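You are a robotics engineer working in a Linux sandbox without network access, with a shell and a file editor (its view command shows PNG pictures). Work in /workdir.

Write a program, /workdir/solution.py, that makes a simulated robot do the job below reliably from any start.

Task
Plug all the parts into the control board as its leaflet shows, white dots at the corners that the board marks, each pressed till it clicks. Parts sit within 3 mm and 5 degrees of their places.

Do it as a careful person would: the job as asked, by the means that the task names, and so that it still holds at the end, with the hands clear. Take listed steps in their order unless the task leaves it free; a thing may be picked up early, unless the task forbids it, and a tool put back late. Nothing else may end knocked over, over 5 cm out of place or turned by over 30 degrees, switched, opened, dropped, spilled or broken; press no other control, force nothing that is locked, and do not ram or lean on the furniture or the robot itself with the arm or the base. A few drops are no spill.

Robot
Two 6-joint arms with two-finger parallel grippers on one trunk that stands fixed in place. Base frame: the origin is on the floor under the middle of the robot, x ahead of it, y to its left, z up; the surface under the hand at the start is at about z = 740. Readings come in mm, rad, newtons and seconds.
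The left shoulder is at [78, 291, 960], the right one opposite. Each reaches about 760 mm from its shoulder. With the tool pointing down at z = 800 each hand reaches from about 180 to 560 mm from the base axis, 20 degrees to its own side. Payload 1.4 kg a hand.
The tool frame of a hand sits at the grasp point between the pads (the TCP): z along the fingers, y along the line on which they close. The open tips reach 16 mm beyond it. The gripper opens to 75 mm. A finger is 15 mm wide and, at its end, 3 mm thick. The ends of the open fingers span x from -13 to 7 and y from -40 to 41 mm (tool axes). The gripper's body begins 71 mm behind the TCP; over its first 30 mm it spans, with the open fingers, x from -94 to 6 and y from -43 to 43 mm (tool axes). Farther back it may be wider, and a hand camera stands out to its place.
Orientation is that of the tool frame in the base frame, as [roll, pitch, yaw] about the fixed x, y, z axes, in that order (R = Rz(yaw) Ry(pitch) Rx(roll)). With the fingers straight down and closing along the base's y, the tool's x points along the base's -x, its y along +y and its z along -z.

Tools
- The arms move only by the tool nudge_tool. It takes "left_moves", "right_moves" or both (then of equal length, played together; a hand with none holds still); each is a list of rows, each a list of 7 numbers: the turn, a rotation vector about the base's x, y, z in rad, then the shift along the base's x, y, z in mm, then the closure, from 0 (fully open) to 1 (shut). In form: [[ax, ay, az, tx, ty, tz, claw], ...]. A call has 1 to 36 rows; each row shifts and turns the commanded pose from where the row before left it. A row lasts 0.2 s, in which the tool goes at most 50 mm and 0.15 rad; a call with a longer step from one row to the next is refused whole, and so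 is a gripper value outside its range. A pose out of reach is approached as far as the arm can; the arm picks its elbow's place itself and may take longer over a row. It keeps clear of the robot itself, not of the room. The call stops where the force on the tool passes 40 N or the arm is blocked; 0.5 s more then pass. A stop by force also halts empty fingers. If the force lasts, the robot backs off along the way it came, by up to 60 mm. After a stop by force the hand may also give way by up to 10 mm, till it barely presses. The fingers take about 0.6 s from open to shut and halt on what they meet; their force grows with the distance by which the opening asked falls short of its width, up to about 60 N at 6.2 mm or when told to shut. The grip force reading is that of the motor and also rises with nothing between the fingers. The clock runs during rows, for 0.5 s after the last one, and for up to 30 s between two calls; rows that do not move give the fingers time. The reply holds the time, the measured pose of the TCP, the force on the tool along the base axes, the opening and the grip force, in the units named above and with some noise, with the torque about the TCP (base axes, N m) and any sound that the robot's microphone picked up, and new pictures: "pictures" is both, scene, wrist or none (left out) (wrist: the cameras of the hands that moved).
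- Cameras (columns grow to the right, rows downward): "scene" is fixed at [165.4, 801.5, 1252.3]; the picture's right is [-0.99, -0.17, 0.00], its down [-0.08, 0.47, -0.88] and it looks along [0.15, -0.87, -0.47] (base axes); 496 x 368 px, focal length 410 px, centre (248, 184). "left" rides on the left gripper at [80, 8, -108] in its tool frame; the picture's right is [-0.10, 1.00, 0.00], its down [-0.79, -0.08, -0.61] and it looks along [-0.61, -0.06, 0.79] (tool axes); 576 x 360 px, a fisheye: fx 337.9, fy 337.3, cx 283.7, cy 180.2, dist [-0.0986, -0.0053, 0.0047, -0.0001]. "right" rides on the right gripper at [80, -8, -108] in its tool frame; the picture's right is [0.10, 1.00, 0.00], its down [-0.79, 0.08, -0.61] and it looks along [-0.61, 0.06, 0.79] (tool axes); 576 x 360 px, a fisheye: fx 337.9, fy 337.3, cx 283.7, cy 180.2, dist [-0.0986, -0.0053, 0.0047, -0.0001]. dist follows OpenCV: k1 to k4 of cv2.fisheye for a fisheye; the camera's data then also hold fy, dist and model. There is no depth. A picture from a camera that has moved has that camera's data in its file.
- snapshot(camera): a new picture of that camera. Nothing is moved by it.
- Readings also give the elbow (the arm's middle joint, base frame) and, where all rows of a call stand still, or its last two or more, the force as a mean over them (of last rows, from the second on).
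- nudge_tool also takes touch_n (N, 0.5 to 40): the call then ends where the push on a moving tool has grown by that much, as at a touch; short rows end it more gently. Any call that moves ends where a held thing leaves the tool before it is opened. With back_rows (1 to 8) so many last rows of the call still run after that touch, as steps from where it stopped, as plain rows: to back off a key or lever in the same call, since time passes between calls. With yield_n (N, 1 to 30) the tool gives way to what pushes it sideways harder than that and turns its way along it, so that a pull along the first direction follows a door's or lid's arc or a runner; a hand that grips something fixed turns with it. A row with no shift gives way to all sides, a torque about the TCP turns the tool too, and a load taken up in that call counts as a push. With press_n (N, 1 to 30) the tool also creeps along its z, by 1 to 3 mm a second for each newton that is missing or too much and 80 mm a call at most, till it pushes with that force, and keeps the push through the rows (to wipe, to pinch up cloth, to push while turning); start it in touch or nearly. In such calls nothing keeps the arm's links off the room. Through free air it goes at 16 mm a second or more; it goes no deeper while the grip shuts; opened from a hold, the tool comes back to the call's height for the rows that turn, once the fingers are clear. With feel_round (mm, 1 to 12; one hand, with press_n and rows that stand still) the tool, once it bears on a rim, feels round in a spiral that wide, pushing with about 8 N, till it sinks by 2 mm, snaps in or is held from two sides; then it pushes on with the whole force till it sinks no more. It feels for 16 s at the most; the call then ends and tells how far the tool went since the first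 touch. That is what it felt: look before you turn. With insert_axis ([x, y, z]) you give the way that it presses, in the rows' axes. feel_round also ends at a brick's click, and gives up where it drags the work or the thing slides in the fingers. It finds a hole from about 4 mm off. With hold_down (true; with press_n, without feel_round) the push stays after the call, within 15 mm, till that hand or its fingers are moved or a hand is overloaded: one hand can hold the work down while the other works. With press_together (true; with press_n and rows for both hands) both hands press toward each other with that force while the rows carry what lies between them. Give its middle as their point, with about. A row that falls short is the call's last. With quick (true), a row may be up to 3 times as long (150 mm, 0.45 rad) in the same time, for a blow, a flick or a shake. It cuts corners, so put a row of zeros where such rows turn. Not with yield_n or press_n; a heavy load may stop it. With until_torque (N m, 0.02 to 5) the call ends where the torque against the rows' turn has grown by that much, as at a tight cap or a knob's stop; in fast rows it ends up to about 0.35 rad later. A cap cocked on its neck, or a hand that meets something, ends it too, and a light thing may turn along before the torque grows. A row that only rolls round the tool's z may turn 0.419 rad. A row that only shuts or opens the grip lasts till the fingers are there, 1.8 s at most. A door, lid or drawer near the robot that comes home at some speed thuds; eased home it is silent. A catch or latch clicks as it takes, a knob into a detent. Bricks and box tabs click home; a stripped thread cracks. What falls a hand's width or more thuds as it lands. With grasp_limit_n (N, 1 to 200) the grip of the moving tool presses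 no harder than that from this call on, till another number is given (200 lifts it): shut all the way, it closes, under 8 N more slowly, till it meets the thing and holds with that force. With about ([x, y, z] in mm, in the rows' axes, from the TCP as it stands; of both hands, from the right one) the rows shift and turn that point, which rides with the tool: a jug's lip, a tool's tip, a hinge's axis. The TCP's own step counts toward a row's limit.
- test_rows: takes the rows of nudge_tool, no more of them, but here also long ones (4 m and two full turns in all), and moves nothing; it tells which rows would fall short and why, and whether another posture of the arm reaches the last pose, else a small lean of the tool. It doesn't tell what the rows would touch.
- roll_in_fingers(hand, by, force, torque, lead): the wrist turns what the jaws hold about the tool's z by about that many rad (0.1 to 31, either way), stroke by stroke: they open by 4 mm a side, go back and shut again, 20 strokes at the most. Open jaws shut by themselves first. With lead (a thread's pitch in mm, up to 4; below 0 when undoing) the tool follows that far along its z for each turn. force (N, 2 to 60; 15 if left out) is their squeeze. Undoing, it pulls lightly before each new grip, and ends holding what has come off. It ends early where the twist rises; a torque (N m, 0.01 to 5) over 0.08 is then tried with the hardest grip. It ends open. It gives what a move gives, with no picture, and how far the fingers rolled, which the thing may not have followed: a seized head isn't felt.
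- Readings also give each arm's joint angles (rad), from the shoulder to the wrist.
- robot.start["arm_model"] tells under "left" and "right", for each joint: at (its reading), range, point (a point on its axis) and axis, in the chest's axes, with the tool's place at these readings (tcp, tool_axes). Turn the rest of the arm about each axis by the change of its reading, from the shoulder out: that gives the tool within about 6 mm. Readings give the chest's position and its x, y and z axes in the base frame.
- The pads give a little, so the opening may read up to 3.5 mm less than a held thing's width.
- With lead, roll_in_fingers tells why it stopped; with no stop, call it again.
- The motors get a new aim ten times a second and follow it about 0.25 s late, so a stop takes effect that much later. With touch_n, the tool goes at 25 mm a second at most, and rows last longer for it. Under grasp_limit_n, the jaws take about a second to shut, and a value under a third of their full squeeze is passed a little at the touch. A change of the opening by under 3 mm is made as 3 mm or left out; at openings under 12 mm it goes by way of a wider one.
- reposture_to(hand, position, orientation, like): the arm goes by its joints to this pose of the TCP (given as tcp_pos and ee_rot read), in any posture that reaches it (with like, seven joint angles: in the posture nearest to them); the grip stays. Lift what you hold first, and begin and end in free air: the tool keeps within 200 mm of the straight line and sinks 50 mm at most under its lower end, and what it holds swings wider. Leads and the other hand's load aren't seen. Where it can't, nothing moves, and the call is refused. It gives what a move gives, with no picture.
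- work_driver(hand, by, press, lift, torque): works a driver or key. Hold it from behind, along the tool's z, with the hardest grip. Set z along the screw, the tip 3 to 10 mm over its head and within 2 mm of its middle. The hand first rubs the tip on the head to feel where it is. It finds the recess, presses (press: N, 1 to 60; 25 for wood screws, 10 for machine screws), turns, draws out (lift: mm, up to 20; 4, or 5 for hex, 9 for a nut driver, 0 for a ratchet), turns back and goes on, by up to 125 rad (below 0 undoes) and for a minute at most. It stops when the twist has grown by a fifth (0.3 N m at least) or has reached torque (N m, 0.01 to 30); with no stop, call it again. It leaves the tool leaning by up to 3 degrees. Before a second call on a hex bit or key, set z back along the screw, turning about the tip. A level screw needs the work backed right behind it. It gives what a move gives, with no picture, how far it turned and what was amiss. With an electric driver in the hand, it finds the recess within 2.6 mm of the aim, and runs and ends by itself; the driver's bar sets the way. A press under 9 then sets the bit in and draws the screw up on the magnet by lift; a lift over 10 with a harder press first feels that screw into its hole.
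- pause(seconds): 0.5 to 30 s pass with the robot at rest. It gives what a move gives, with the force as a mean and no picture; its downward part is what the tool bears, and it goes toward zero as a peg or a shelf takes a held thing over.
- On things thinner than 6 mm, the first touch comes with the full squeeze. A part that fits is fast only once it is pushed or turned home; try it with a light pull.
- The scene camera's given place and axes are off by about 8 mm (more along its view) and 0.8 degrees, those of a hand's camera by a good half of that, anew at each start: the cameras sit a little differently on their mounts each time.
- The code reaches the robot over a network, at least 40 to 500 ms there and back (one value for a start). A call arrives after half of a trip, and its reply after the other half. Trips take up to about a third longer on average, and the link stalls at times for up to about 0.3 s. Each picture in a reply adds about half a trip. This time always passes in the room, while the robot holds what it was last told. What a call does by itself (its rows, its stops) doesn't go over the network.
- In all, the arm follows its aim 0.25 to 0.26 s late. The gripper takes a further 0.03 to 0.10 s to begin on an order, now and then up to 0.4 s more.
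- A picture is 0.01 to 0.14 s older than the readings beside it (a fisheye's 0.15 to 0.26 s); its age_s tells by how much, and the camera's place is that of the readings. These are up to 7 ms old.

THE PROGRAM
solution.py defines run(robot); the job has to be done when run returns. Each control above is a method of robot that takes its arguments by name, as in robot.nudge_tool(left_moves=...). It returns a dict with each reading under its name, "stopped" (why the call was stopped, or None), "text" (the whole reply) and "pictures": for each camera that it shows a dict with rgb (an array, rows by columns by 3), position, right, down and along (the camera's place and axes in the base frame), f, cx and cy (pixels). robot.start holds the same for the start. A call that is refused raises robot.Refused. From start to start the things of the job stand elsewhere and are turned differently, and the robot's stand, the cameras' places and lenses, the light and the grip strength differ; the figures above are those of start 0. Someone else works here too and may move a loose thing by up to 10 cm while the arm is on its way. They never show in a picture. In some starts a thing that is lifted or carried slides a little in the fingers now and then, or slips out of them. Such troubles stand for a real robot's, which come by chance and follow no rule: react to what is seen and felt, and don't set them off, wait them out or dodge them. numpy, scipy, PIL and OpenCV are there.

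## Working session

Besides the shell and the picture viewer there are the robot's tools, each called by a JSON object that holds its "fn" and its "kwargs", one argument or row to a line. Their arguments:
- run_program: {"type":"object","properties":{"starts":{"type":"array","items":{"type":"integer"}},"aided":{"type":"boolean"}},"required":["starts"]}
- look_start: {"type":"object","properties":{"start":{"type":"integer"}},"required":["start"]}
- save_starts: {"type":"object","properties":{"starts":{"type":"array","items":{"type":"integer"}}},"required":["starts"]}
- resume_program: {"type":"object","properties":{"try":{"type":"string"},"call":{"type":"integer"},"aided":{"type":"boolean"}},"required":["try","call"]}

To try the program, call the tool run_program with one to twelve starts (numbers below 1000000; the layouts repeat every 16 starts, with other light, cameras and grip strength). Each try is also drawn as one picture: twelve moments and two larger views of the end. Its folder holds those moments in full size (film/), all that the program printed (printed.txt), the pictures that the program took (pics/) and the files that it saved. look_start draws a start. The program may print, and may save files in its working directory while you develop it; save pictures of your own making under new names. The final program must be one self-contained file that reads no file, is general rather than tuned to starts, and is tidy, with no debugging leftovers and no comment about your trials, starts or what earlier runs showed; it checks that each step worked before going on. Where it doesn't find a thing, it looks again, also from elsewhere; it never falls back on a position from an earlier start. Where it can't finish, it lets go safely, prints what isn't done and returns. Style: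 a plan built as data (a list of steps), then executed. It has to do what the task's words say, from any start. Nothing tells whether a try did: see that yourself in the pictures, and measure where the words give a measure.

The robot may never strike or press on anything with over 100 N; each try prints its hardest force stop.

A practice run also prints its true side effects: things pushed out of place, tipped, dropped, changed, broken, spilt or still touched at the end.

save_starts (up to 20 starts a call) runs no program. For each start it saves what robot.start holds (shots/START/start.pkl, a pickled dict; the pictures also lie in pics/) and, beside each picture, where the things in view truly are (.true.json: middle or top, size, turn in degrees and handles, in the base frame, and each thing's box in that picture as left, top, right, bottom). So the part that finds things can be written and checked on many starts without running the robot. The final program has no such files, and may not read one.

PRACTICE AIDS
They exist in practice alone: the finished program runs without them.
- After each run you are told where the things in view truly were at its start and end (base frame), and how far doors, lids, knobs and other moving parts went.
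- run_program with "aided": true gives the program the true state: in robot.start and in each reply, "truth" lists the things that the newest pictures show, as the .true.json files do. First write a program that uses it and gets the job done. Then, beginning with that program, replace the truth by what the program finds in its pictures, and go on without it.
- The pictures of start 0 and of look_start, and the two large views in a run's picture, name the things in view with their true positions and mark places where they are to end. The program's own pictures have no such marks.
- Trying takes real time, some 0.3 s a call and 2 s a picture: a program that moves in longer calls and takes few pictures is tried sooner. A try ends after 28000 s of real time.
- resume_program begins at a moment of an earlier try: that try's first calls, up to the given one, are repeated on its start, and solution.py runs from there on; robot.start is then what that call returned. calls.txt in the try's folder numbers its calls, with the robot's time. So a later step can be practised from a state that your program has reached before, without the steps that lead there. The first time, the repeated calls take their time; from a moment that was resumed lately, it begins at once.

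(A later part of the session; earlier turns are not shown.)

```bash
cd /workdir; cat src/g_hand.py src/k_run.py src/z_dev.py
```

```text
# ---------------------------------------------------------------- the hand's shape

FINGER_FRONT, FINGER_TIP = 6.4, 15.7
FINGER_SECTIONS = np.array([  # z, x of the sloping edge, y of the pad, y of the back
    (FINGER_TIP, -5.3, 0.3, 2.7), (-13.4, -28, 0.8, 7.5), (-38, -53, 2, 17.7), (-54, -90, 2.7, 24.3),
    (-66, -94, 3, 25)])
FINGER_OUTLINE = np.array([(6.4, 22.2, -48.7), (6.6, 7.5, -13.4), (6.4, 2.75, 14.7), (5.2, 0.65, 15.7),
                           (-5.3, 0.25, 14.6), (-19.3, 0.1, -3), (-35.9, 1.3, -21.4), (-45.7, 1.95, -31.8)])
WIDEST = 75.0


def finger_shape(sign):
    rings = [[(x, sign * y, z) for x in (FINGER_FRONT, edge) for y in (pad, back)]
             for z, edge, pad, back in FINGER_SECTIONS]
    return Shape([hull("black", a + b) for a, b in zip(rings, rings[1:])]
                 + [("black", (-94, 9), sorted((-45 * sign, 27 * sign)), (-100, -56))])


FINGERS = {sign: finger_shape(sign) for sign in (1, -1)}


def finger_bodies(tool, gap):
    return [(shape, tool @ shift(y=sign * gap / 2)) for sign, shape in FINGERS.items()]


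def nominal_mount(side):
    return shift(80, 8 * SIDE[side], -108) @ spin("z", 5.7 * SIDE[side]) @ spin("y", -37.6) @ spin("z", 90)


def outline_distance(rgb):
    """Signed distance from the outline of dark things, on a grid of quarter pixels."""
    grey = cv2.resize(blur(rgb.astype(np.float32).mean(2), 0.7), None, fx=4, fy=4, interpolation=cv2.INTER_CUBIC)
    low, high = cv2.erode(grey, np.ones((41, 41))), cv2.dilate(grey, np.ones((41, 41)))
    dark = np.where(high - low > 45, grey < (high + low) / 2, grey < 85).astype(np.uint8)
    return blur(cv2.distanceTransform(1 - dark, cv2.DIST_L2, 5) - cv2.distanceTransform(dark, cv2.DIST_L2, 5), 1.5) / 4


def fit_mount(side, lens, views):
    """The camera's pose on the hand, from (picture, gap) views of the fingers before a light wall.

    Also gives the misfit in pixels.
    """
    outline = np.concatenate([np.linspace(a, b, count + 2)[1:-1] for a, b, count in
                              zip(FINGER_OUTLINE, FINGER_OUTLINE[1:], (14, 8, 2, 4, 7, 7, 5))])
    fields = [(outline_distance(rgb), np.concatenate([(outline + (0, gap / 2, 0)) * (1, sign, 1) for sign in FINGERS]))
              for rgb, gap in views]

    def mount(twist):
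        return moved(nominal_mount(side), twist * np.repeat([DEG, 1], 3))

    def distances(twist, shifts):
        return np.concatenate([
            map_coordinates(field, (lens.project(carry(inverse(mount(twist)), points - shifts)) * 4 + 1.5).T[::-1],
                            order=1, mode="nearest") for field, points in fields])

    def misfit(twist):
        return np.r_[distances(twist, 0), twist * np.repeat([0.4, 0.04], 3)]

    shifts = np.array(list(itertools.product(range(-12, 13, 2), repeat=3)))
    order = np.argsort(np.abs(distances(np.zeros(6), shifts[:, None])).clip(0, 5).mean(0))
    fits = [least_squares(misfit, np.r_[0, 0, 0, start] + 0.01, loss="cauchy", f_scale=1) for start in shifts[order[:4]]]
    twist = least_squares(misfit, min(fits, key=lambda fit: fit.cost).x, loss="soft_l1", f_scale=0.3).x
    return mount(twist), np.percentile(np.abs(misfit(twist)), 80)


# ---------------------------------------------------------------- where the hand truly is

LINK_MASSES = ((1, 1.4, (0, 0, 130)), (2, 1.0, (-50, 0, 120)), (3, 0.85, (0, 0, 60)), (5, 0.9, (0, 0, 70)))


def gravity_load(side, joints):
    """The torque of the arm's weight on each joint, as a share of the usual one."""
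    frames, torques = chain(side, joints), np.zeros(6)
    for link, mass, centre in LINK_MASSES:
        for j in range(link + 1):
            lever = carry(frames[link], centre) - frames[j][:3, 3]
            torques[j] += frames[j][:3, :3] @ JOINT_AXES[j] @ (-lever[1], lever[0], 0) * mass / 100
    return torques / (1, 5, 4, 1, 1, 1)


class Calibration:
    """A Kalman filter that learns from pictures how a hand's true pose follows from its readings."""

    OFFSET, SAG, PLAY, LOCAL, STAND, FLANGE = (slice(6 * k, 6 * k + 6) for k in range(6))
    LOCAL_SPREAD = np.array([0.08, 0.1, 0.1, 0.2, 0.2, 0.2]) * DEG

    def __init__(self, side, bench_place):
        self.side = side
        self.stand = pose(None, SHOULDER[side] - bench_place)
        self.state, self.pictures = np.zeros(36), 0
        self.state[self.PLAY] = -0.08 * DEG
        self.spread = np.diag(np.r_[np.array([1.5, 1.5, 1.5, 5, 2.5, 2.5]) * DEG, [0.5 * DEG] * 6, [0.1 * DEG] * 6,
                                    self.LOCAL_SPREAD, [DEG] * 3, 60, 60, 5, [0.5 * DEG] * 3, [1.5] * 3] ** 2)

    def ends(self, state):
        """The base frame in the bench frame, and the true tool frame in the nominal one."""
        return (moved(self.stand, state[self.STAND]) @ pose(None, -SHOULDER[self.side]),
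                moved(np.eye(4), state[self.FLANGE]))

    def bench_place(self):
        return inverse(self.ends(self.state)[0])[:3, 3]

    def shoulder(self):
        return self.stand[:3, 3] + self.state[self.STAND][3:]

    def error(self, state, load, heading):
        return state[self.OFFSET] + state[self.SAG] * load + state[self.PLAY] * heading + state[self.LOCAL]

    def tool(self, joints, heading, state=None, load=None):
        state = self.state if state is None else state
        load = gravity_load(self.side, joints) if load is None else load
        base, flange = self.ends(state)
        return base @ chain(self.side, joints + self.error(state, load, heading))[-1] @ flange

    def true_joints(self, tools):
        base, flange = self.ends(self.state)
        return joints_for(self.side, inverse(base) @ tools @ inverse(flange))

    def readings(self, tool, heading):
        joints = self.true_joints(tool)
        return joints - self.error(self.state, gravity_load(self.side, joints - self.state[self.OFFSET]), heading)

    def travel(self, angle):
        """What a picture told about one posture holds less the farther the arm has moved since."""
        kept = np.ones(36)
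        kept[self.LOCAL] = np.exp(-0.03 - angle / 0.6)
        self.state *= kept
        self.spread *= np.outer(kept, kept)
        self.spread[self.LOCAL, self.LOCAL] += np.diag(self.LOCAL_SPREAD ** 2 * (1 - kept[self.LOCAL] ** 2))

    def linearise(self, joints, heading, mount, state):
        load = gravity_load(self.side, joints)
        camera = self.tool(joints, heading, state, load) @ mount
        slopes = [twist_between(camera, self.tool(joints, heading, state + step, load) @ mount) * 1e4
                  for step in np.eye(36) * 1e-4]
        return camera, np.array(slopes).T

    def learn(self, joints, heading, mount, seen, information):
        noise = np.linalg.inv(information + 1e-6 * np.eye(6)) + np.diag(np.repeat([0.03 * DEG, 0.15], 3) ** 2)
        state = self.state
        for _ in range(2):
            camera, slopes = self.linearise(joints, heading, mount, state)
            surprise = twist_between(camera, seen) + slopes @ (state - self.state)
            excess = surprise @ np.linalg.solve(slopes @ self.spread @ slopes.T + noise, surprise) / 20
            spread = self.spread.copy()
            spread[self.LOCAL, self.LOCAL] += np.diag(self.LOCAL_SPREAD ** 2) * max(excess - 1, 0) * 4
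            gain = spread @ slopes.T @ np.linalg.inv(slopes @ spread @ slopes.T + noise)
            state = self.state + gain @ surprise
        self.state, self.spread = state, spread - gain @ slopes @ spread
        self.spread, self.pictures = (self.spread + self.spread.T) / 2, self.pictures + 1


# ---------------------------------------------------------------- moving a hand

SCATTER = np.array([0.1, 0.16, 0.2, 0.18, 0.13, 0.14]) * DEG
JOINT_SETS = np.array(list(itertools.product((0, 1), repeat=6)))
USUAL_BENCH = np.array([480, 0, 748.0])


class Servo:
    """A Kalman filter that learns where an arm's command stands and by how much each joint trails it."""

    COMMAND, LOCAL = slice(0, 6), slice(6, 12)
    LOCAL_SPREAD = np.array([0.1, 0.13, 0.17, 0.17, 0.1, 0.12]) * DEG
    TERMS = np.array([  # mean and spread, in degrees, of: offset, sag under load, friction, friction under load
        ((0, 0, -0.3, -0.1, 0, 0), (0.1, 0.2, 0.25, 0.15, 0.1, 0.2)),
        ((0, -0.13, 0.2, -0.15, -0.7, 0), (0, 0.12, 0.2, 0.12, 0.5, 0)),
        ((0.23, 0.32, 0.6, 0.48, 0.52, 0.52), (0.07, 0.15, 0.15, 0.1, 0.06, 0.07)),
        ((0, 0.44, 0.03, 0.25, 0.4, 0), (0, 0.08, 0.08, 0.08, 0.3, 0))]) * DEG

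    def __init__(self, side, joints):
        self.side, self.state = side, np.r_[np.zeros(12), self.TERMS[:, 0].ravel()]
        self.spread = np.diag(np.r_[np.zeros(6), self.LOCAL_SPREAD, self.TERMS[:, 1].ravel()] ** 2)
        self.restart(joints, 0.2 * DEG)

    def slopes(self):
        """How the commanded joints change as the command turns about its own axes and shifts along the base's."""
        joints = joints_for(self.side, self.command)
        return np.linalg.solve(jacobian(self.side, joints, np.zeros(3)),
                               np.block([[self.command[:3, :3], np.zeros((3, 3))], [np.zeros((3, 3)), np.eye(3)]]))

    def restart(self, joints, spread):
        """The robot has set the command anew, to about these joints."""
        self.command = chain(self.side, joints)[-1]
        self.spread[self.COMMAND], self.spread[:, self.COMMAND] = 0, 0
        self.spread[self.COMMAND, self.COMMAND] = np.linalg.inv(self.slopes().T @ self.slopes()) * spread ** 2

    def terms(self, joints, heading):
        load = gravity_load(self.side, joints)
        return np.hstack([np.diag(term * np.ones(6)) for term in (0, 1, 1, load, heading, heading * np.abs(load))])

    def lead(self, joints, heading=0):
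        return self.terms(joints, heading) @ self.state

    def travel(self, angles):
        """What was learned about the friction at one place holds less the farther a joint has turned since."""
        kept = np.ones(len(self.state))
        kept[self.LOCAL] = np.exp(-np.abs(angles) / (4 * DEG))
        self.state *= kept
        self.spread *= np.outer(kept, kept)
        self.spread[self.LOCAL, self.LOCAL] += np.diag(self.LOCAL_SPREAD ** 2 * (1 - kept[self.LOCAL] ** 2))

    def learn(self, start, joints, heading):
        """Learns from joints that came to rest in free air. heading is 0 for those that were to stay at the start."""
        heading = np.where((heading == 0) & (np.abs(joints - start) > 0.15 * DEG), np.sign(joints - start), heading)
        slopes = self.terms(joints, heading)
        surprise = joints_for(self.side, self.command) - joints - slopes @ self.state
        stuck = np.abs(joints - start) < 0.1 * DEG
        used = (heading != 0) & ~(stuck & (surprise * heading < 0))
        self.spread[self.LOCAL, self.LOCAL] += np.diag((used & stuck) * surprise ** 2)
        slopes[:, self.COMMAND] = -self.slopes()
        slopes, surprise = slopes[used], surprise[used]
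        expected = slopes @ self.spread @ slopes.T + np.diag(SCATTER[used] ** 2)
        expected += np.diag(np.maximum(surprise ** 2 / 6 - expected.diagonal(), 0))
        gain = self.spread @ slopes.T @ np.linalg.inv(expected)
        self.state, self.spread = self.state + gain @ surprise, self.spread - gain @ expected @ gain.T
        self.command = shift(*self.state[3:6]) @ self.command @ pose(turn(self.state[:3]))
        self.state[self.COMMAND] = 0


class Hand:
    """One arm. Its command is kept ahead of the joints by what their friction swallows."""

    def __init__(self, robot, side):
        self.robot, self.side, self.other = robot, side, None
        self.lens = Lens(robot.start["pictures"][side])
        self.mount = nominal_mount(side)
        self.read(robot.start)
        self.calibration, self.servo, self.heading = Calibration(side, USUAL_BENCH), Servo(side, self.joints), np.zeros(6)
        self.closure, self.parked, self.clicked = 0.0, False, False
        self.load, self.first_grip, self.held_gap = None, None, 0.0

    def read(self, reply):
        self.reply = reply
        self.joints = joints_for(self.side, pose(Rotation.from_euler("xyz", reply[self.side + "_ee_rot"]).as_matrix(),
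                                                 reply[self.side + "_tcp_pos"]))
        self.gap = reply[self.side + "_finger_gap"]

    def tool(self):
        return self.calibration.tool(self.joints, self.heading)

    def readings(self, tool):
        return self.calibration.readings(tool, self.heading)

    def rows(self, commands):
        tools = [self.servo.command, *chain(self.side, commands)[-1]]
        return {self.side + "_moves": [[*map(float, twist_between(a, b)), float(self.closure)]
                                       for a, b in zip(tools, tools[1:])]}

    def call(self, commands, **options):
        """One call that leads the joints' command through these values. False if it was stopped or cut short."""
        before = self.joints
        self.read(self.robot.nudge_tool(**self.rows(commands), **options))
        self.calibration.travel(np.linalg.norm(self.joints - before))
        self.servo.travel(self.joints - before)
        self.clicked |= "snap" in str(self.reply.get("heard"))
        self.servo.command = chain(self.side, commands[-1])[-1]
        cut_short = "out of reach" in self.reply["text"]
        if cut_short:
            trace("CLIPPED")  # dev
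            self.lose_track()
        if self.reply["stopped"]:
            self.servo.restart(self.joints + np.clip((commands[-1] - self.joints) / 8, -0.6 * DEG, 0.6 * DEG), 0.6 * DEG)
            self.other.read(self.reply)
            self.other.servo.restart(self.other.joints, 0.2 * DEG)
        return not (self.reply["stopped"] or cut_short)

    def lose_track(self):
        """The command is not where it was thought to be: takes it to be near the joints.

        Rows do not move an arm that was pushed past a joint's end, so such an arm is first lifted back into range.
        """
        if slack(self.joints) < -0.02:
            joints = joints_for(self.side, shift(z=40) @ chain(self.side, self.joints)[-1])
            tool = chain(self.side, np.clip(joints, JOINT_LOW + 0.06, JOINT_HIGH - 0.06))[-1]
            self.read(self.robot.reposture_to(hand=self.side, position=tool[:3, 3].tolist(),
                                              orientation=Rotation.from_matrix(tool[:3, :3]).as_euler("xyz").tolist()))
        self.servo.restart(self.joints + self.servo.lead(self.joints, self.heading), 1.5 * DEG)

    def commanded(self):
        return joints_for(self.side, self.servo.command)

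    def command(self, corners, rest, **options):
        """Goes through the joint commands, one row to each where the rows' limits allow, and rests for some rows."""
        commands = []
        for start, end in zip([self.commanded(), *corners], corners):
            for count in itertools.count(1):
                tools = chain(self.side, np.linspace(start, end, count + 1))[-1]
                if (np.array([apart(a, b) for a, b in zip(tools, tools[1:])]) < (45, 8.3)).all():
                    break
            commands += list(np.linspace(start, end, count + 1)[1:])
        commands += [corners[-1]] * rest
        while len(commands) > 36:
            if not self.call(commands[:30]):
                return False
            commands = commands[30:]
        return self.call(commands, **options)

    def follow(self, path, rest=2, touching=False, **options):
        """Runs through joint readings. Unless it may end in touch, it learns from where the joints come to rest."""
        corners, first, moving = [], self.joints, np.zeros(6, bool)
        for last, joints in zip([first, *path], path):
            stepping = np.abs(joints - last) > 0.02 * DEG
            self.heading, moving = np.where(stepping, np.sign(joints - last), self.heading), moving | stepping
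            corners.append(joints + self.servo.lead(joints, moving * self.heading))
        if not self.command(corners, rest, **options):
            return False
        trace("miss", self.side[0], touching, rest, (self.joints - path[-1]) / DEG, (path[-1] - first) / DEG)  # dev
        if rest and not touching and not self.joints[2] < min(STRETCHED, first[2] - 0.1):
            self.servo.learn(first, self.joints, moving * self.heading)
        return True

    def line(self, tool, step):
        """Joint readings along the straight line to the pose, about so many mm apart."""
        start = self.tool()
        twist = twist_between(start, tool)
        shares = np.linspace(0, 1, int(np.linalg.norm(twist * np.repeat([100, 1], 3)) / step) + 2)[1:]
        return [self.within_reach(moved(start, twist * share)) for share in shares]

    def glide(self, tool, step, **options):
        return self.follow(self.line(tool, step), **options)

    def within_reach(self, tool):
        """Joint readings for the pose, drawn in toward the shoulder if it is too far out."""
        shoulder = self.calibration.shoulder()
        for share in np.arange(0, 0.5, 0.005):
            joints = self.readings(shift(*share * (shoulder - tool[:3, 3])[:2]) @ tool)
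            if joints[2] > JOINT_LOW[2] + 0.04:
                return np.clip(joints, JOINT_LOW + 0.02, JOINT_HIGH - 0.02)
        return self.joints

    def aim(self, tool, point):
        """Joint readings that bring a point of the tool frame to where that pose has it.

        Joints stick and slip, so those whose help is worth less than their scatter stay as they are.
        """
        target = self.within_reach(tool)
        slopes = jacobian(self.side, target, point) * np.array([45, 45, 45, 1, 1, 0.6])[:, None]
        miss = slopes @ (target - self.joints)
        steps = np.linalg.pinv(slopes * JOINT_SETS[:, None], 1e-6) @ miss
        scatter = SCATTER * JOINT_SETS * np.where(np.abs(steps) > 0.6 * DEG, 0.7, 1.1)
        scatter[:, 2] *= np.interp(target[2] - STRETCHED, (0, 0.25), (3, 1))
        costs = ((steps @ slopes.T - miss) ** 2).sum(1) + scatter ** 2 @ (slopes ** 2).sum(0)
        return self.joints + steps[costs.argmin()]

    def approach(self, tool, point, rows, **options):
        """A short, exact move."""
        return self.follow(np.linspace(self.joints, self.aim(tool, point), rows + 1)[1:], **options)

    def pushing(self, joints, point, force):
        """The command that aims at the joint readings and presses down there, at a point of the tool frame."""
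        return joints + self.servo.lead(joints) + deflection(
            self.side, joints + self.calibration.state[Calibration.OFFSET], point, force)

    def can_push(self, point, force):
        command = self.pushing(self.joints, point, force)
        return slack(command) > 0.01 and "fall short" not in self.robot.test_rows(**self.rows([command]))["text"]

    def push(self, joints, point, forces, **options):
        return self.command([self.pushing(joints, point, force) for force in forces], 2, **options)

    def open_to(self, gap, rows=4, **options):
        self.closure = float(np.clip(1 - gap / WIDEST, 0, 1))
        self.call([self.commanded()] * rows, **options)

    def picture(self):
        return self.reply["pictures"][self.side]["rgb"]

    def view(self, bodies):
        return View(self.shots()[0], self.tool() @ self.mount, bodies)

    def shots(self):
        """The newest picture without the fingers, and without the load as well."""
        load = [(self.load.kind.shape, self.load.grip)] if self.load else []
        drawing = draw(self.lens, self.mount, finger_bodies(np.eye(4), self.gap) + load, (0, 0, *self.lens.size), 1)
        body = drawing.body[drawing.face]
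        inside = self.lens.grid(1)[0][..., 2] > 0.5
        fingers, held = np.uint8((body == 0) | (body == 1)), np.uint8(body == 2)
        clear = inside & (cv2.dilate(fingers, np.ones((4, 4))) == 0)
        return [Shot(self.lens, self.picture(), mask) for mask in (clear, clear & (cv2.dilate(held, np.ones((13, 13))) == 0))]


def clear_hands(shop):
    """Sets down whatever is still held and parks both hands."""
    for hand in shop.hands:
        if hand.load:
            recover(shop, hand)
        hand.closure = 0.0
        if shop.terrain and not hand.parked:
            shop.park(hand, rest=3)


# ---------------------------------------------------------------- the plan

Step = namedtuple("Step", "title action arguments", defaults=[()])
PLAN = [
    Step("find where the hands' cameras sit", Workshop.prepare),
    Step("find the board and the parts", Workshop.survey),
    Step("bring forward the parts that lie behind the board", fetch_far_parts),
    *[Step(f"plug the {name} into {label}", plug, (name, label)) for name, label in LEAFLET],
]
LAST_STEP = Step("take the hands clear", clear_hands)


def attempt(shop, step):
    """Carries out a step, up to three times if it meets trouble, and tells whether it worked."""
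    for _ in range(3):
        try:
            step.action(shop, *step.arguments)
            return True
        except (Trouble, shop.refusal, np.linalg.LinAlgError) as trouble:
            trace("ATTEMPT", trouble)  # dev
            print(f"{step.title}: {trouble}")
    return False


def run(robot):
    shop, left = Workshop(robot), list(PLAN)
    shop, left = resumed(shop, left)  # dev
    while left and attempt(shop, left[0]):
        trace("DONE", left[0].title)  # dev
        left.pop(0)
        checkpoint(shop, len(left))  # dev
    if not attempt(shop, LAST_STEP):
        left.append(LAST_STEP)
    print("Not done: " + "; ".join(step.title for step in left) if left else "All parts have clicked home.")
def trace(*a): pass  # dev
def keep(*a): pass  # dev
def checkpoint(*a): pass  # dev
def resumed(shop, left): return shop, left  # dev
```

```bash
cd /workdir; cat src/i_work.py src/a_head.py
```

```text
# ---------------------------------------------------------------- getting about and looking

ATTITUDES = np.array([(yaw, pitch) for yaw in range(-130, 131, 10) for pitch in range(-30, 51, 5)])
ATTITUDE_POSES = np.array([attitude(*angles) for angles in ATTITUDES])
SURVEY = [(0, 40, -40), (130, 90, 0), (110, 290, 0), (-10, 230, -70), (-130, 310, -60), (-140, 100, -90)]


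class Trouble(Exception):
    """Something did not go as planned."""
    def __init__(self, text): trace("TROUBLE", text); super().__init__(text)  # dev


class Part:
    """A part, its pose on the bench (None while it is lost) and, while it is held, its pose in the hand."""

    def __init__(self, kind):
        self.kind, self.frame, self.grip, self.seat = kind, None, None, None
        self.flops, self.searches, self.strokes = [], 0, 0

    def centre(self):
        return self.kind.centre(self.frame)


class Workshop:
    """What is known about the bench, and the ways to get about it and to learn more."""

    def __init__(self, robot):
        self.hands = [Hand(robot, side) for side in SIDE]
        self.hands[0].other, self.hands[1].other = self.hands[::-1]
        kinds = {name: Kind(name) for name in PART_SOLIDS}
        self.parts = [Part(kinds[name]) for name, _ in LEAFLET]
        self.place, self.board, self.terrain = USUAL_BENCH, np.eye(4), None
        self.decoys, self.random, self.refusal = [], np.random.default_rng(0), robot.Refused

    def loose(self):
        return [part for part in self.parts if part.frame is not None and part.grip is None and part.seat is None]

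    def fixtures(self):
        return [(BENCH, np.eye(4)), (BOARD, self.board)] + [
            (part.kind.shape, self.board @ part.seat) for part in self.parts if part.seat is not None]

    def bodies(self, without=None):
        return self.fixtures() + [(part.kind.shape, part.frame) for part in self.loose() if part is not without]

    def obstacles(self, without=None):
        return self.bodies(without) + [(CLUTTER, np.eye(4)), (TRUNK, shift(*-self.place)),
                                       (leaflet([part.centre() for part in self.loose()]), np.eye(4))]

    def nearest_hand(self, place):
        return min(self.hands, key=lambda hand: distance_out(hand, place))

    def map_terrain(self):
        self.terrain = Terrain(self.obstacles())

    def travel(self, hand, joints, clearance=22, **options):
        """Goes straight up, over whatever is in the way and straight down to the joint readings."""
        for other in self.hands:
            if other is not hand and not other.parked:
                self.park(other)
        hand.parked = False
        count, stretched = int(np.abs(joints - hand.joints).max() / 0.1) + 2, joints[2] < STRETCHED
        steps = np.linspace(hand.joints, joints, count)
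        tools = np.array([hand.calibration.tool(step, hand.heading) for step in steps])
        load = carry(hand.load.grip, hand.load.kind.corners) if hand.load else np.zeros((1, 3))
        sway = np.interp(steps[:, 2] - STRETCHED, (-0.1, 0.15), (35, 0))
        lacks = np.maximum(clearance + sway - self.terrain.headroom(tools, hand.gap, load), 0)
        lifts = (lacks - 14 * np.maximum(np.abs(np.subtract.outer(range(count), range(count))) - 1, 0)).max(1)
        path = [shift(z=lift) @ tool for lift, tool in zip(lifts, tools)]
        descent = [lifts[-1]] * 12 + [*np.arange(lifts[-1], 0, -8)] if stretched else np.arange(lifts[-1] - 20, 0, -20)
        path += [shift(z=lift) @ tools[-1] for lift in descent]
        trace("travel", hand.side, count, lifts.max())  # dev
        if not hand.follow([hand.within_reach(tool) for tool in path] + [joints], **options):
            raise Trouble(f"the {hand.side} arm was stopped on its way")
        distance, angle = apart(hand.tool(), tools[-1])
        if distance > 50 or angle > 7:
            trace("ASTRAY", (hand.joints - joints) / DEG)  # dev
            hand.lose_track()
            raise Trouble(f"the {hand.side} arm did not get where it was sent")

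    def park(self, hand, **options):
        sign = SIDE[hand.side]
        joints = joints_for(hand.side, shift(300, 400 * sign, 1030) @ attitude(25 * sign, 70))
        if self.terrain:
            self.travel(hand, joints, **options)
        else:
            hand.follow(np.linspace(hand.joints, joints, 4)[1:], **options)
        hand.parked = True

    def watch(self, hand, place, distances, clearance, liking):
        """Takes a picture of the place, clear of the fingers. liking rates the ways it can be seen."""
        cameras = np.tile(ATTITUDE_POSES @ hand.mount, (len(distances), 1, 1))
        rays = cameras[:, :3, :3] @ (0, -np.sin(0.27), np.cos(0.27))
        lengths = np.repeat(distances, len(ATTITUDES))
        cameras[:, :3, 3] = place - rays * lengths[:, None]
        tools = cameras @ inverse(hand.mount)
        costs = joint_cost(hand, tools) + (lengths - lengths.min()) / 40 + np.abs(np.arccos(-rays[:, 2]) / DEG - 27) / 15
        costs -= liking(rays, np.tile(ATTITUDES[:, 0], len(distances)), tools)
        usable = np.flatnonzero(costs < np.inf)
        usable = usable[self.terrain.headroom(tools[usable], WIDEST, np.zeros((1, 3))) > clearance]
        if not len(usable):
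            return False
        hand.closure = 0.0
        self.travel(hand, hand.readings(tools[usable[costs[usable].argmin()]]), clearance, rest=3, pictures="wrist")
        return True

    def look(self, hand, search=0):
        """Finds the poses of the camera and the board from the newest picture, and learns from them if they fit."""
        scenery, guess, bodies = hand.shots()[1], hand.tool() @ hand.mount, self.bodies()
        if search:
            fix = search_camera(scenery, guess, bodies, search)
        else:
            fix = locate_camera(scenery, guess, bodies, (1, 3), (0.25, 0.5, 0.5, 1, 1))
            if fix.agreement < 0.55:
                fix = max(fix, locate_camera(scenery, guess, bodies, (2, 8), (0.25,) * 4 + (0.5, 0.5, 0.5, 1, 1)),
                          key=lambda fix: fix.agreement)
        trace("look", hand.side, fix.agreement, apart(guess @ inverse(hand.mount), fix.camera @ inverse(hand.mount)), (twist_between(np.eye(4), fix.board) / np.repeat([DEG, 1], 3))[SLIDE])  # dev
        if fix.agreement < 0.45:
            return False
        coupling = np.linalg.solve(fix.information[6:, 6:], fix.information[6:, :6])
        hand.calibration.learn(hand.joints, hand.heading, hand.mount, fix.camera,
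                               fix.information[:6, :6] - fix.information[:6, 6:] @ coupling)
        self.board = slid(fix.board, -coupling @ twist_between(fix.camera, hand.tool() @ hand.mount))
        return True

    def view(self, hand, without=None):
        self.look(hand)
        return hand.view(self.bodies(without))

    def prepare(self):
        """Parks both hands and finds where their cameras sit, from pictures of the fingers."""
        for hand in sorted(self.hands, key=lambda hand: -abs(chain(hand.side, hand.joints)[-1][1, 3])):
            self.park(hand, rest=3, pictures="wrist")
            pictures = [(hand.picture(), hand.gap)]
            hand.open_to(38, 8, pictures="wrist")
            hand.mount, misfit = fit_mount(hand.side, hand.lens, pictures + [(hand.picture(), hand.gap)])
            trace("mount", hand.side, misfit)  # dev
            hand.closure = 0.0
            if misfit > 2:
                raise Trouble(f"the {hand.side} fingers do not show as they should")

    def find_bench(self, hand):
        sign, hand.parked = SIDE[hand.side], False
        for x, y, yaw, pitch in ((400, 120, -20, 8), (360, 60, -35, 15), (430, 180, -30, 0), (340, 120, -10, 20)):
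            hand.calibration = Calibration(hand.side, self.place)
            joints = joints_for(hand.side, shift(x, y * sign, 990) @ attitude(yaw * sign, pitch))
            hand.follow(np.linspace(hand.joints, joints, 4)[1:], rest=3, pictures="wrist")
            if self.look(hand, 160):
                self.place = hand.calibration.bench_place()
                self.map_terrain()
                return hand.view(self.fixtures())
        raise Trouble("the board is not to be seen")

    def scan(self, hand, targets, search=0):
        """Views from above of the targets, each a place and the yaw that the hand should have."""
        views = []
        for x, y, yaw in targets:
            if (self.watch(hand, (x, y, 0), (290, 330), 50, lambda rays, yaws, tools: -np.abs(yaws - yaw) / 50)
                    and (self.look(hand, 0 if views else search) or self.look(hand, 40))):
                views.append(hand.view(self.fixtures()))
        return views

    def survey(self):
        """Looks all over the bench with both hands."""
        views = []
        for hand in self.hands:
            sign, new = SIDE[hand.side], not hand.calibration.pictures
            views += [self.find_bench(hand)] if new else []
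            views += self.scan(hand, [(x, y * sign, yaw * sign) for x, y, yaw in SURVEY], 40 * new)
            self.place = hand.calibration.bench_place()
            self.park(hand)
        self.take_stock(views)

    def take_stock(self, views):
        """Forgets the loose parts that the views show to be gone, and looks in them for all that are lost."""
        for part in self.loose():
            matcher = Matcher(part.kind, views, part.centre())
            if matcher.best > 0.2 and matcher.improve(part.frame, (2, 2, 3, 2, 2, 1), 2, 35).quality < 0.12:
                trace("gone", part.kind.name, part.centre())  # dev
                part.frame = None
        lost = [part for part in self.parts if part.frame is None]
        taken = [part.centre() for part in self.loose()] + self.decoys
        for part, match in zip(lost, find_parts([part.kind for part in lost], views, self.fixtures(), taken)):
            part.frame = match and match.frame
            trace("found", part.kind.name, match and (match.quality, part.centre(), part.frame[2, :3]))  # dev
        self.map_terrain()

    def search(self, part):
        """Looks for a part round where it was last, the next time everywhere, and then for all loose parts afresh."""
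        part.searches += 1
        last, part.frame = part.frame is not None and part.centre(), None
        trace("SEARCH", part.kind.name, part.searches)  # dev
        if part.searches % 3 == 1 and last is not False:
            hand = self.nearest_hand(last)
            bearing = np.arctan2(*(last - hand.calibration.shoulder())[1::-1]) / DEG
            views = self.scan(hand, [(*last[:2], bearing + yaw) for yaw in (-70, 0, 70)])
            return self.take_stock(views) if views else None
        if part.searches % 3 == 2 and last is not False:
            self.decoys.append(last)
        elif part.searches % 3 == 0:
            self.decoys = []
            for other in self.loose():
                other.frame = None
        self.survey()

    def measure(self, part, views, spread):
        """Refines a loose part's pose, which is known to so many degrees and mm, and rates it by the first view.

        The part is taken to lie flat unless it plainly leans.
        """
        kind, bodies, frames, (angle, distance) = part.kind, self.bodies(part), [], spread
        matcher = Matcher(kind, views[:1] if views[0].worth(part.centre()) > 0.05 else views, part.centre())
        if not matcher.views:
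            return 0.0, 0.0
        if laid_flat(kind, part.frame) is None:
            part.frame = refine(kind, part.frame, views, bodies, doubt(angle, distance))
            frames.append(part.frame)
        flat, leaning = laid_flat(kind, part.frame, 3), len(frames)
        if flat is not None:
            frames += [refine(kind, start, views, bodies, doubt((0.05, 0.05, angle), (distance, distance, 0.03)))
                       for start in (flat, matcher.improve(flat, (0, 0, angle, distance, distance, 0), 4).frame)]
        ratings = np.c_[matcher.rate(np.array(frames))[1], [agreement(kind, frame, views[0], bodies) for frame in frames]]
        best = (ratings.sum(1) - 0.1 * (np.arange(len(frames)) < leaning)).argmax()
        part.frame = frames[best]
        return ratings[best]

    def inspect(self, hand, part):
        """Looks closely at a loose part, if it can from where its dot shows, and again if it lies otherwise than thought.

        Gives the last view if the part is there.
        """
        def liking(rays, yaws, tools):
            return (np.interp(rays @ part.frame[:3, 2], (-0.4, -0.1), (1.5, 0)) * (len(part.kind.turns) == 1)
                    - 0.5 * np.abs(hand.calibration.true_joints(tools) - hand.joints).max(1)
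                    + 0.4 * (len(part.flops) + part.searches) * rays @ self.random.normal(size=3))

        self.map_terrain()
        kind, views = part.kind, []
        while len(views) < 3 and self.watch(hand, part.centre(), (170, 200, 240, 290), 22, liking):
            views, before = [self.view(hand, part), *views], part.frame
            matcher = Matcher(kind, views[:2], part.centre())
            if not matcher.views:
                break
            matches = [matcher.improve(before, (3, 3, 6, 2.5, 2.5, 0.5), 3)]
            if matches[0].quality < 0.3:
                matches = distinct(kind, matches + matcher.explore(matcher.glance(*part.centre()[:2])[1]))
            part.frame = settled(kind, matcher.decide(matches, self.bodies(part), before).frame, views[0].camera, before)
            colours, edges = self.measure(part, views[:2], (3, 1.5))
            trace("inspect", kind.name, colours, edges, mismatch(kind, before, part.frame), laid_flat(kind, part.frame) is not None)  # dev
            keep("inspect", hand, self)  # dev
            if edges < 0.45 or colours < max(0.05, 0.72 - edges):
                part.frame = before
                break
            if mismatch(kind, before, part.frame)[1] < 25 or len(views) > 2:
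                return views[0]
        return None
"""Plugs the fifteen loose parts into the control board in the order of its leaflet.

Lengths are in mm. Poses are 4 x 4 matrices. The bench frame has its origin on the blue mat under
the middle of the board, x away from the robot, y to its left and z up.
"""
import contextlib
import functools
import itertools
from collections import namedtuple

import cv2
import numpy as np
from scipy.ndimage import map_coordinates
from scipy.optimize import least_squares, linear_sum_assignment
from scipy.spatial import ConvexHull
from scipy.spatial.transform import Rotation

DEG = np.pi / 180


# ---------------------------------------------------------------- poses

def turn(vector):
    return cv2.Rodrigues(np.array(vector, float))[0]


def turn_vector(rotation):
    return Rotation.from_matrix(rotation).as_rotvec()


def pose(rotation=None, place=(0, 0, 0)):
    result = np.eye(4)
    if rotation is not None:
        result[:3, :3] = rotation
    result[:3, 3] = place
    return result


def shift(x=0.0, y=0.0, z=0.0):
    return pose(None, (x, y, z))


def spin(axis, degrees):
    return pose(turn(np.eye(3)["xyz".index(axis)] * degrees * DEG))


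def inverse(frame):
    return pose(frame[:3, :3].T, -frame[:3, :3].T @ frame[:3, 3])


def carry(frame, points):
    return np.asarray(points, float) @ frame[:3, :3].T + frame[:3, 3]


def moved(frame, twist):
    """The frame turned about its own origin and shifted, both along the outer axes."""
    return pose(turn(twist[:3]) @ frame[:3, :3], frame[:3, 3] + twist[3:])


def twist_between(start, end):
    return np.r_[turn_vector(end[:3, :3] @ start[:3, :3].T), end[:3, 3] - start[:3, 3]]


def apart(a, b):
    """Distance in mm and angle in degrees between two poses."""
    twist = twist_between(a, b)
    return np.linalg.norm(twist[3:]), np.linalg.norm(twist[:3]) / DEG
```

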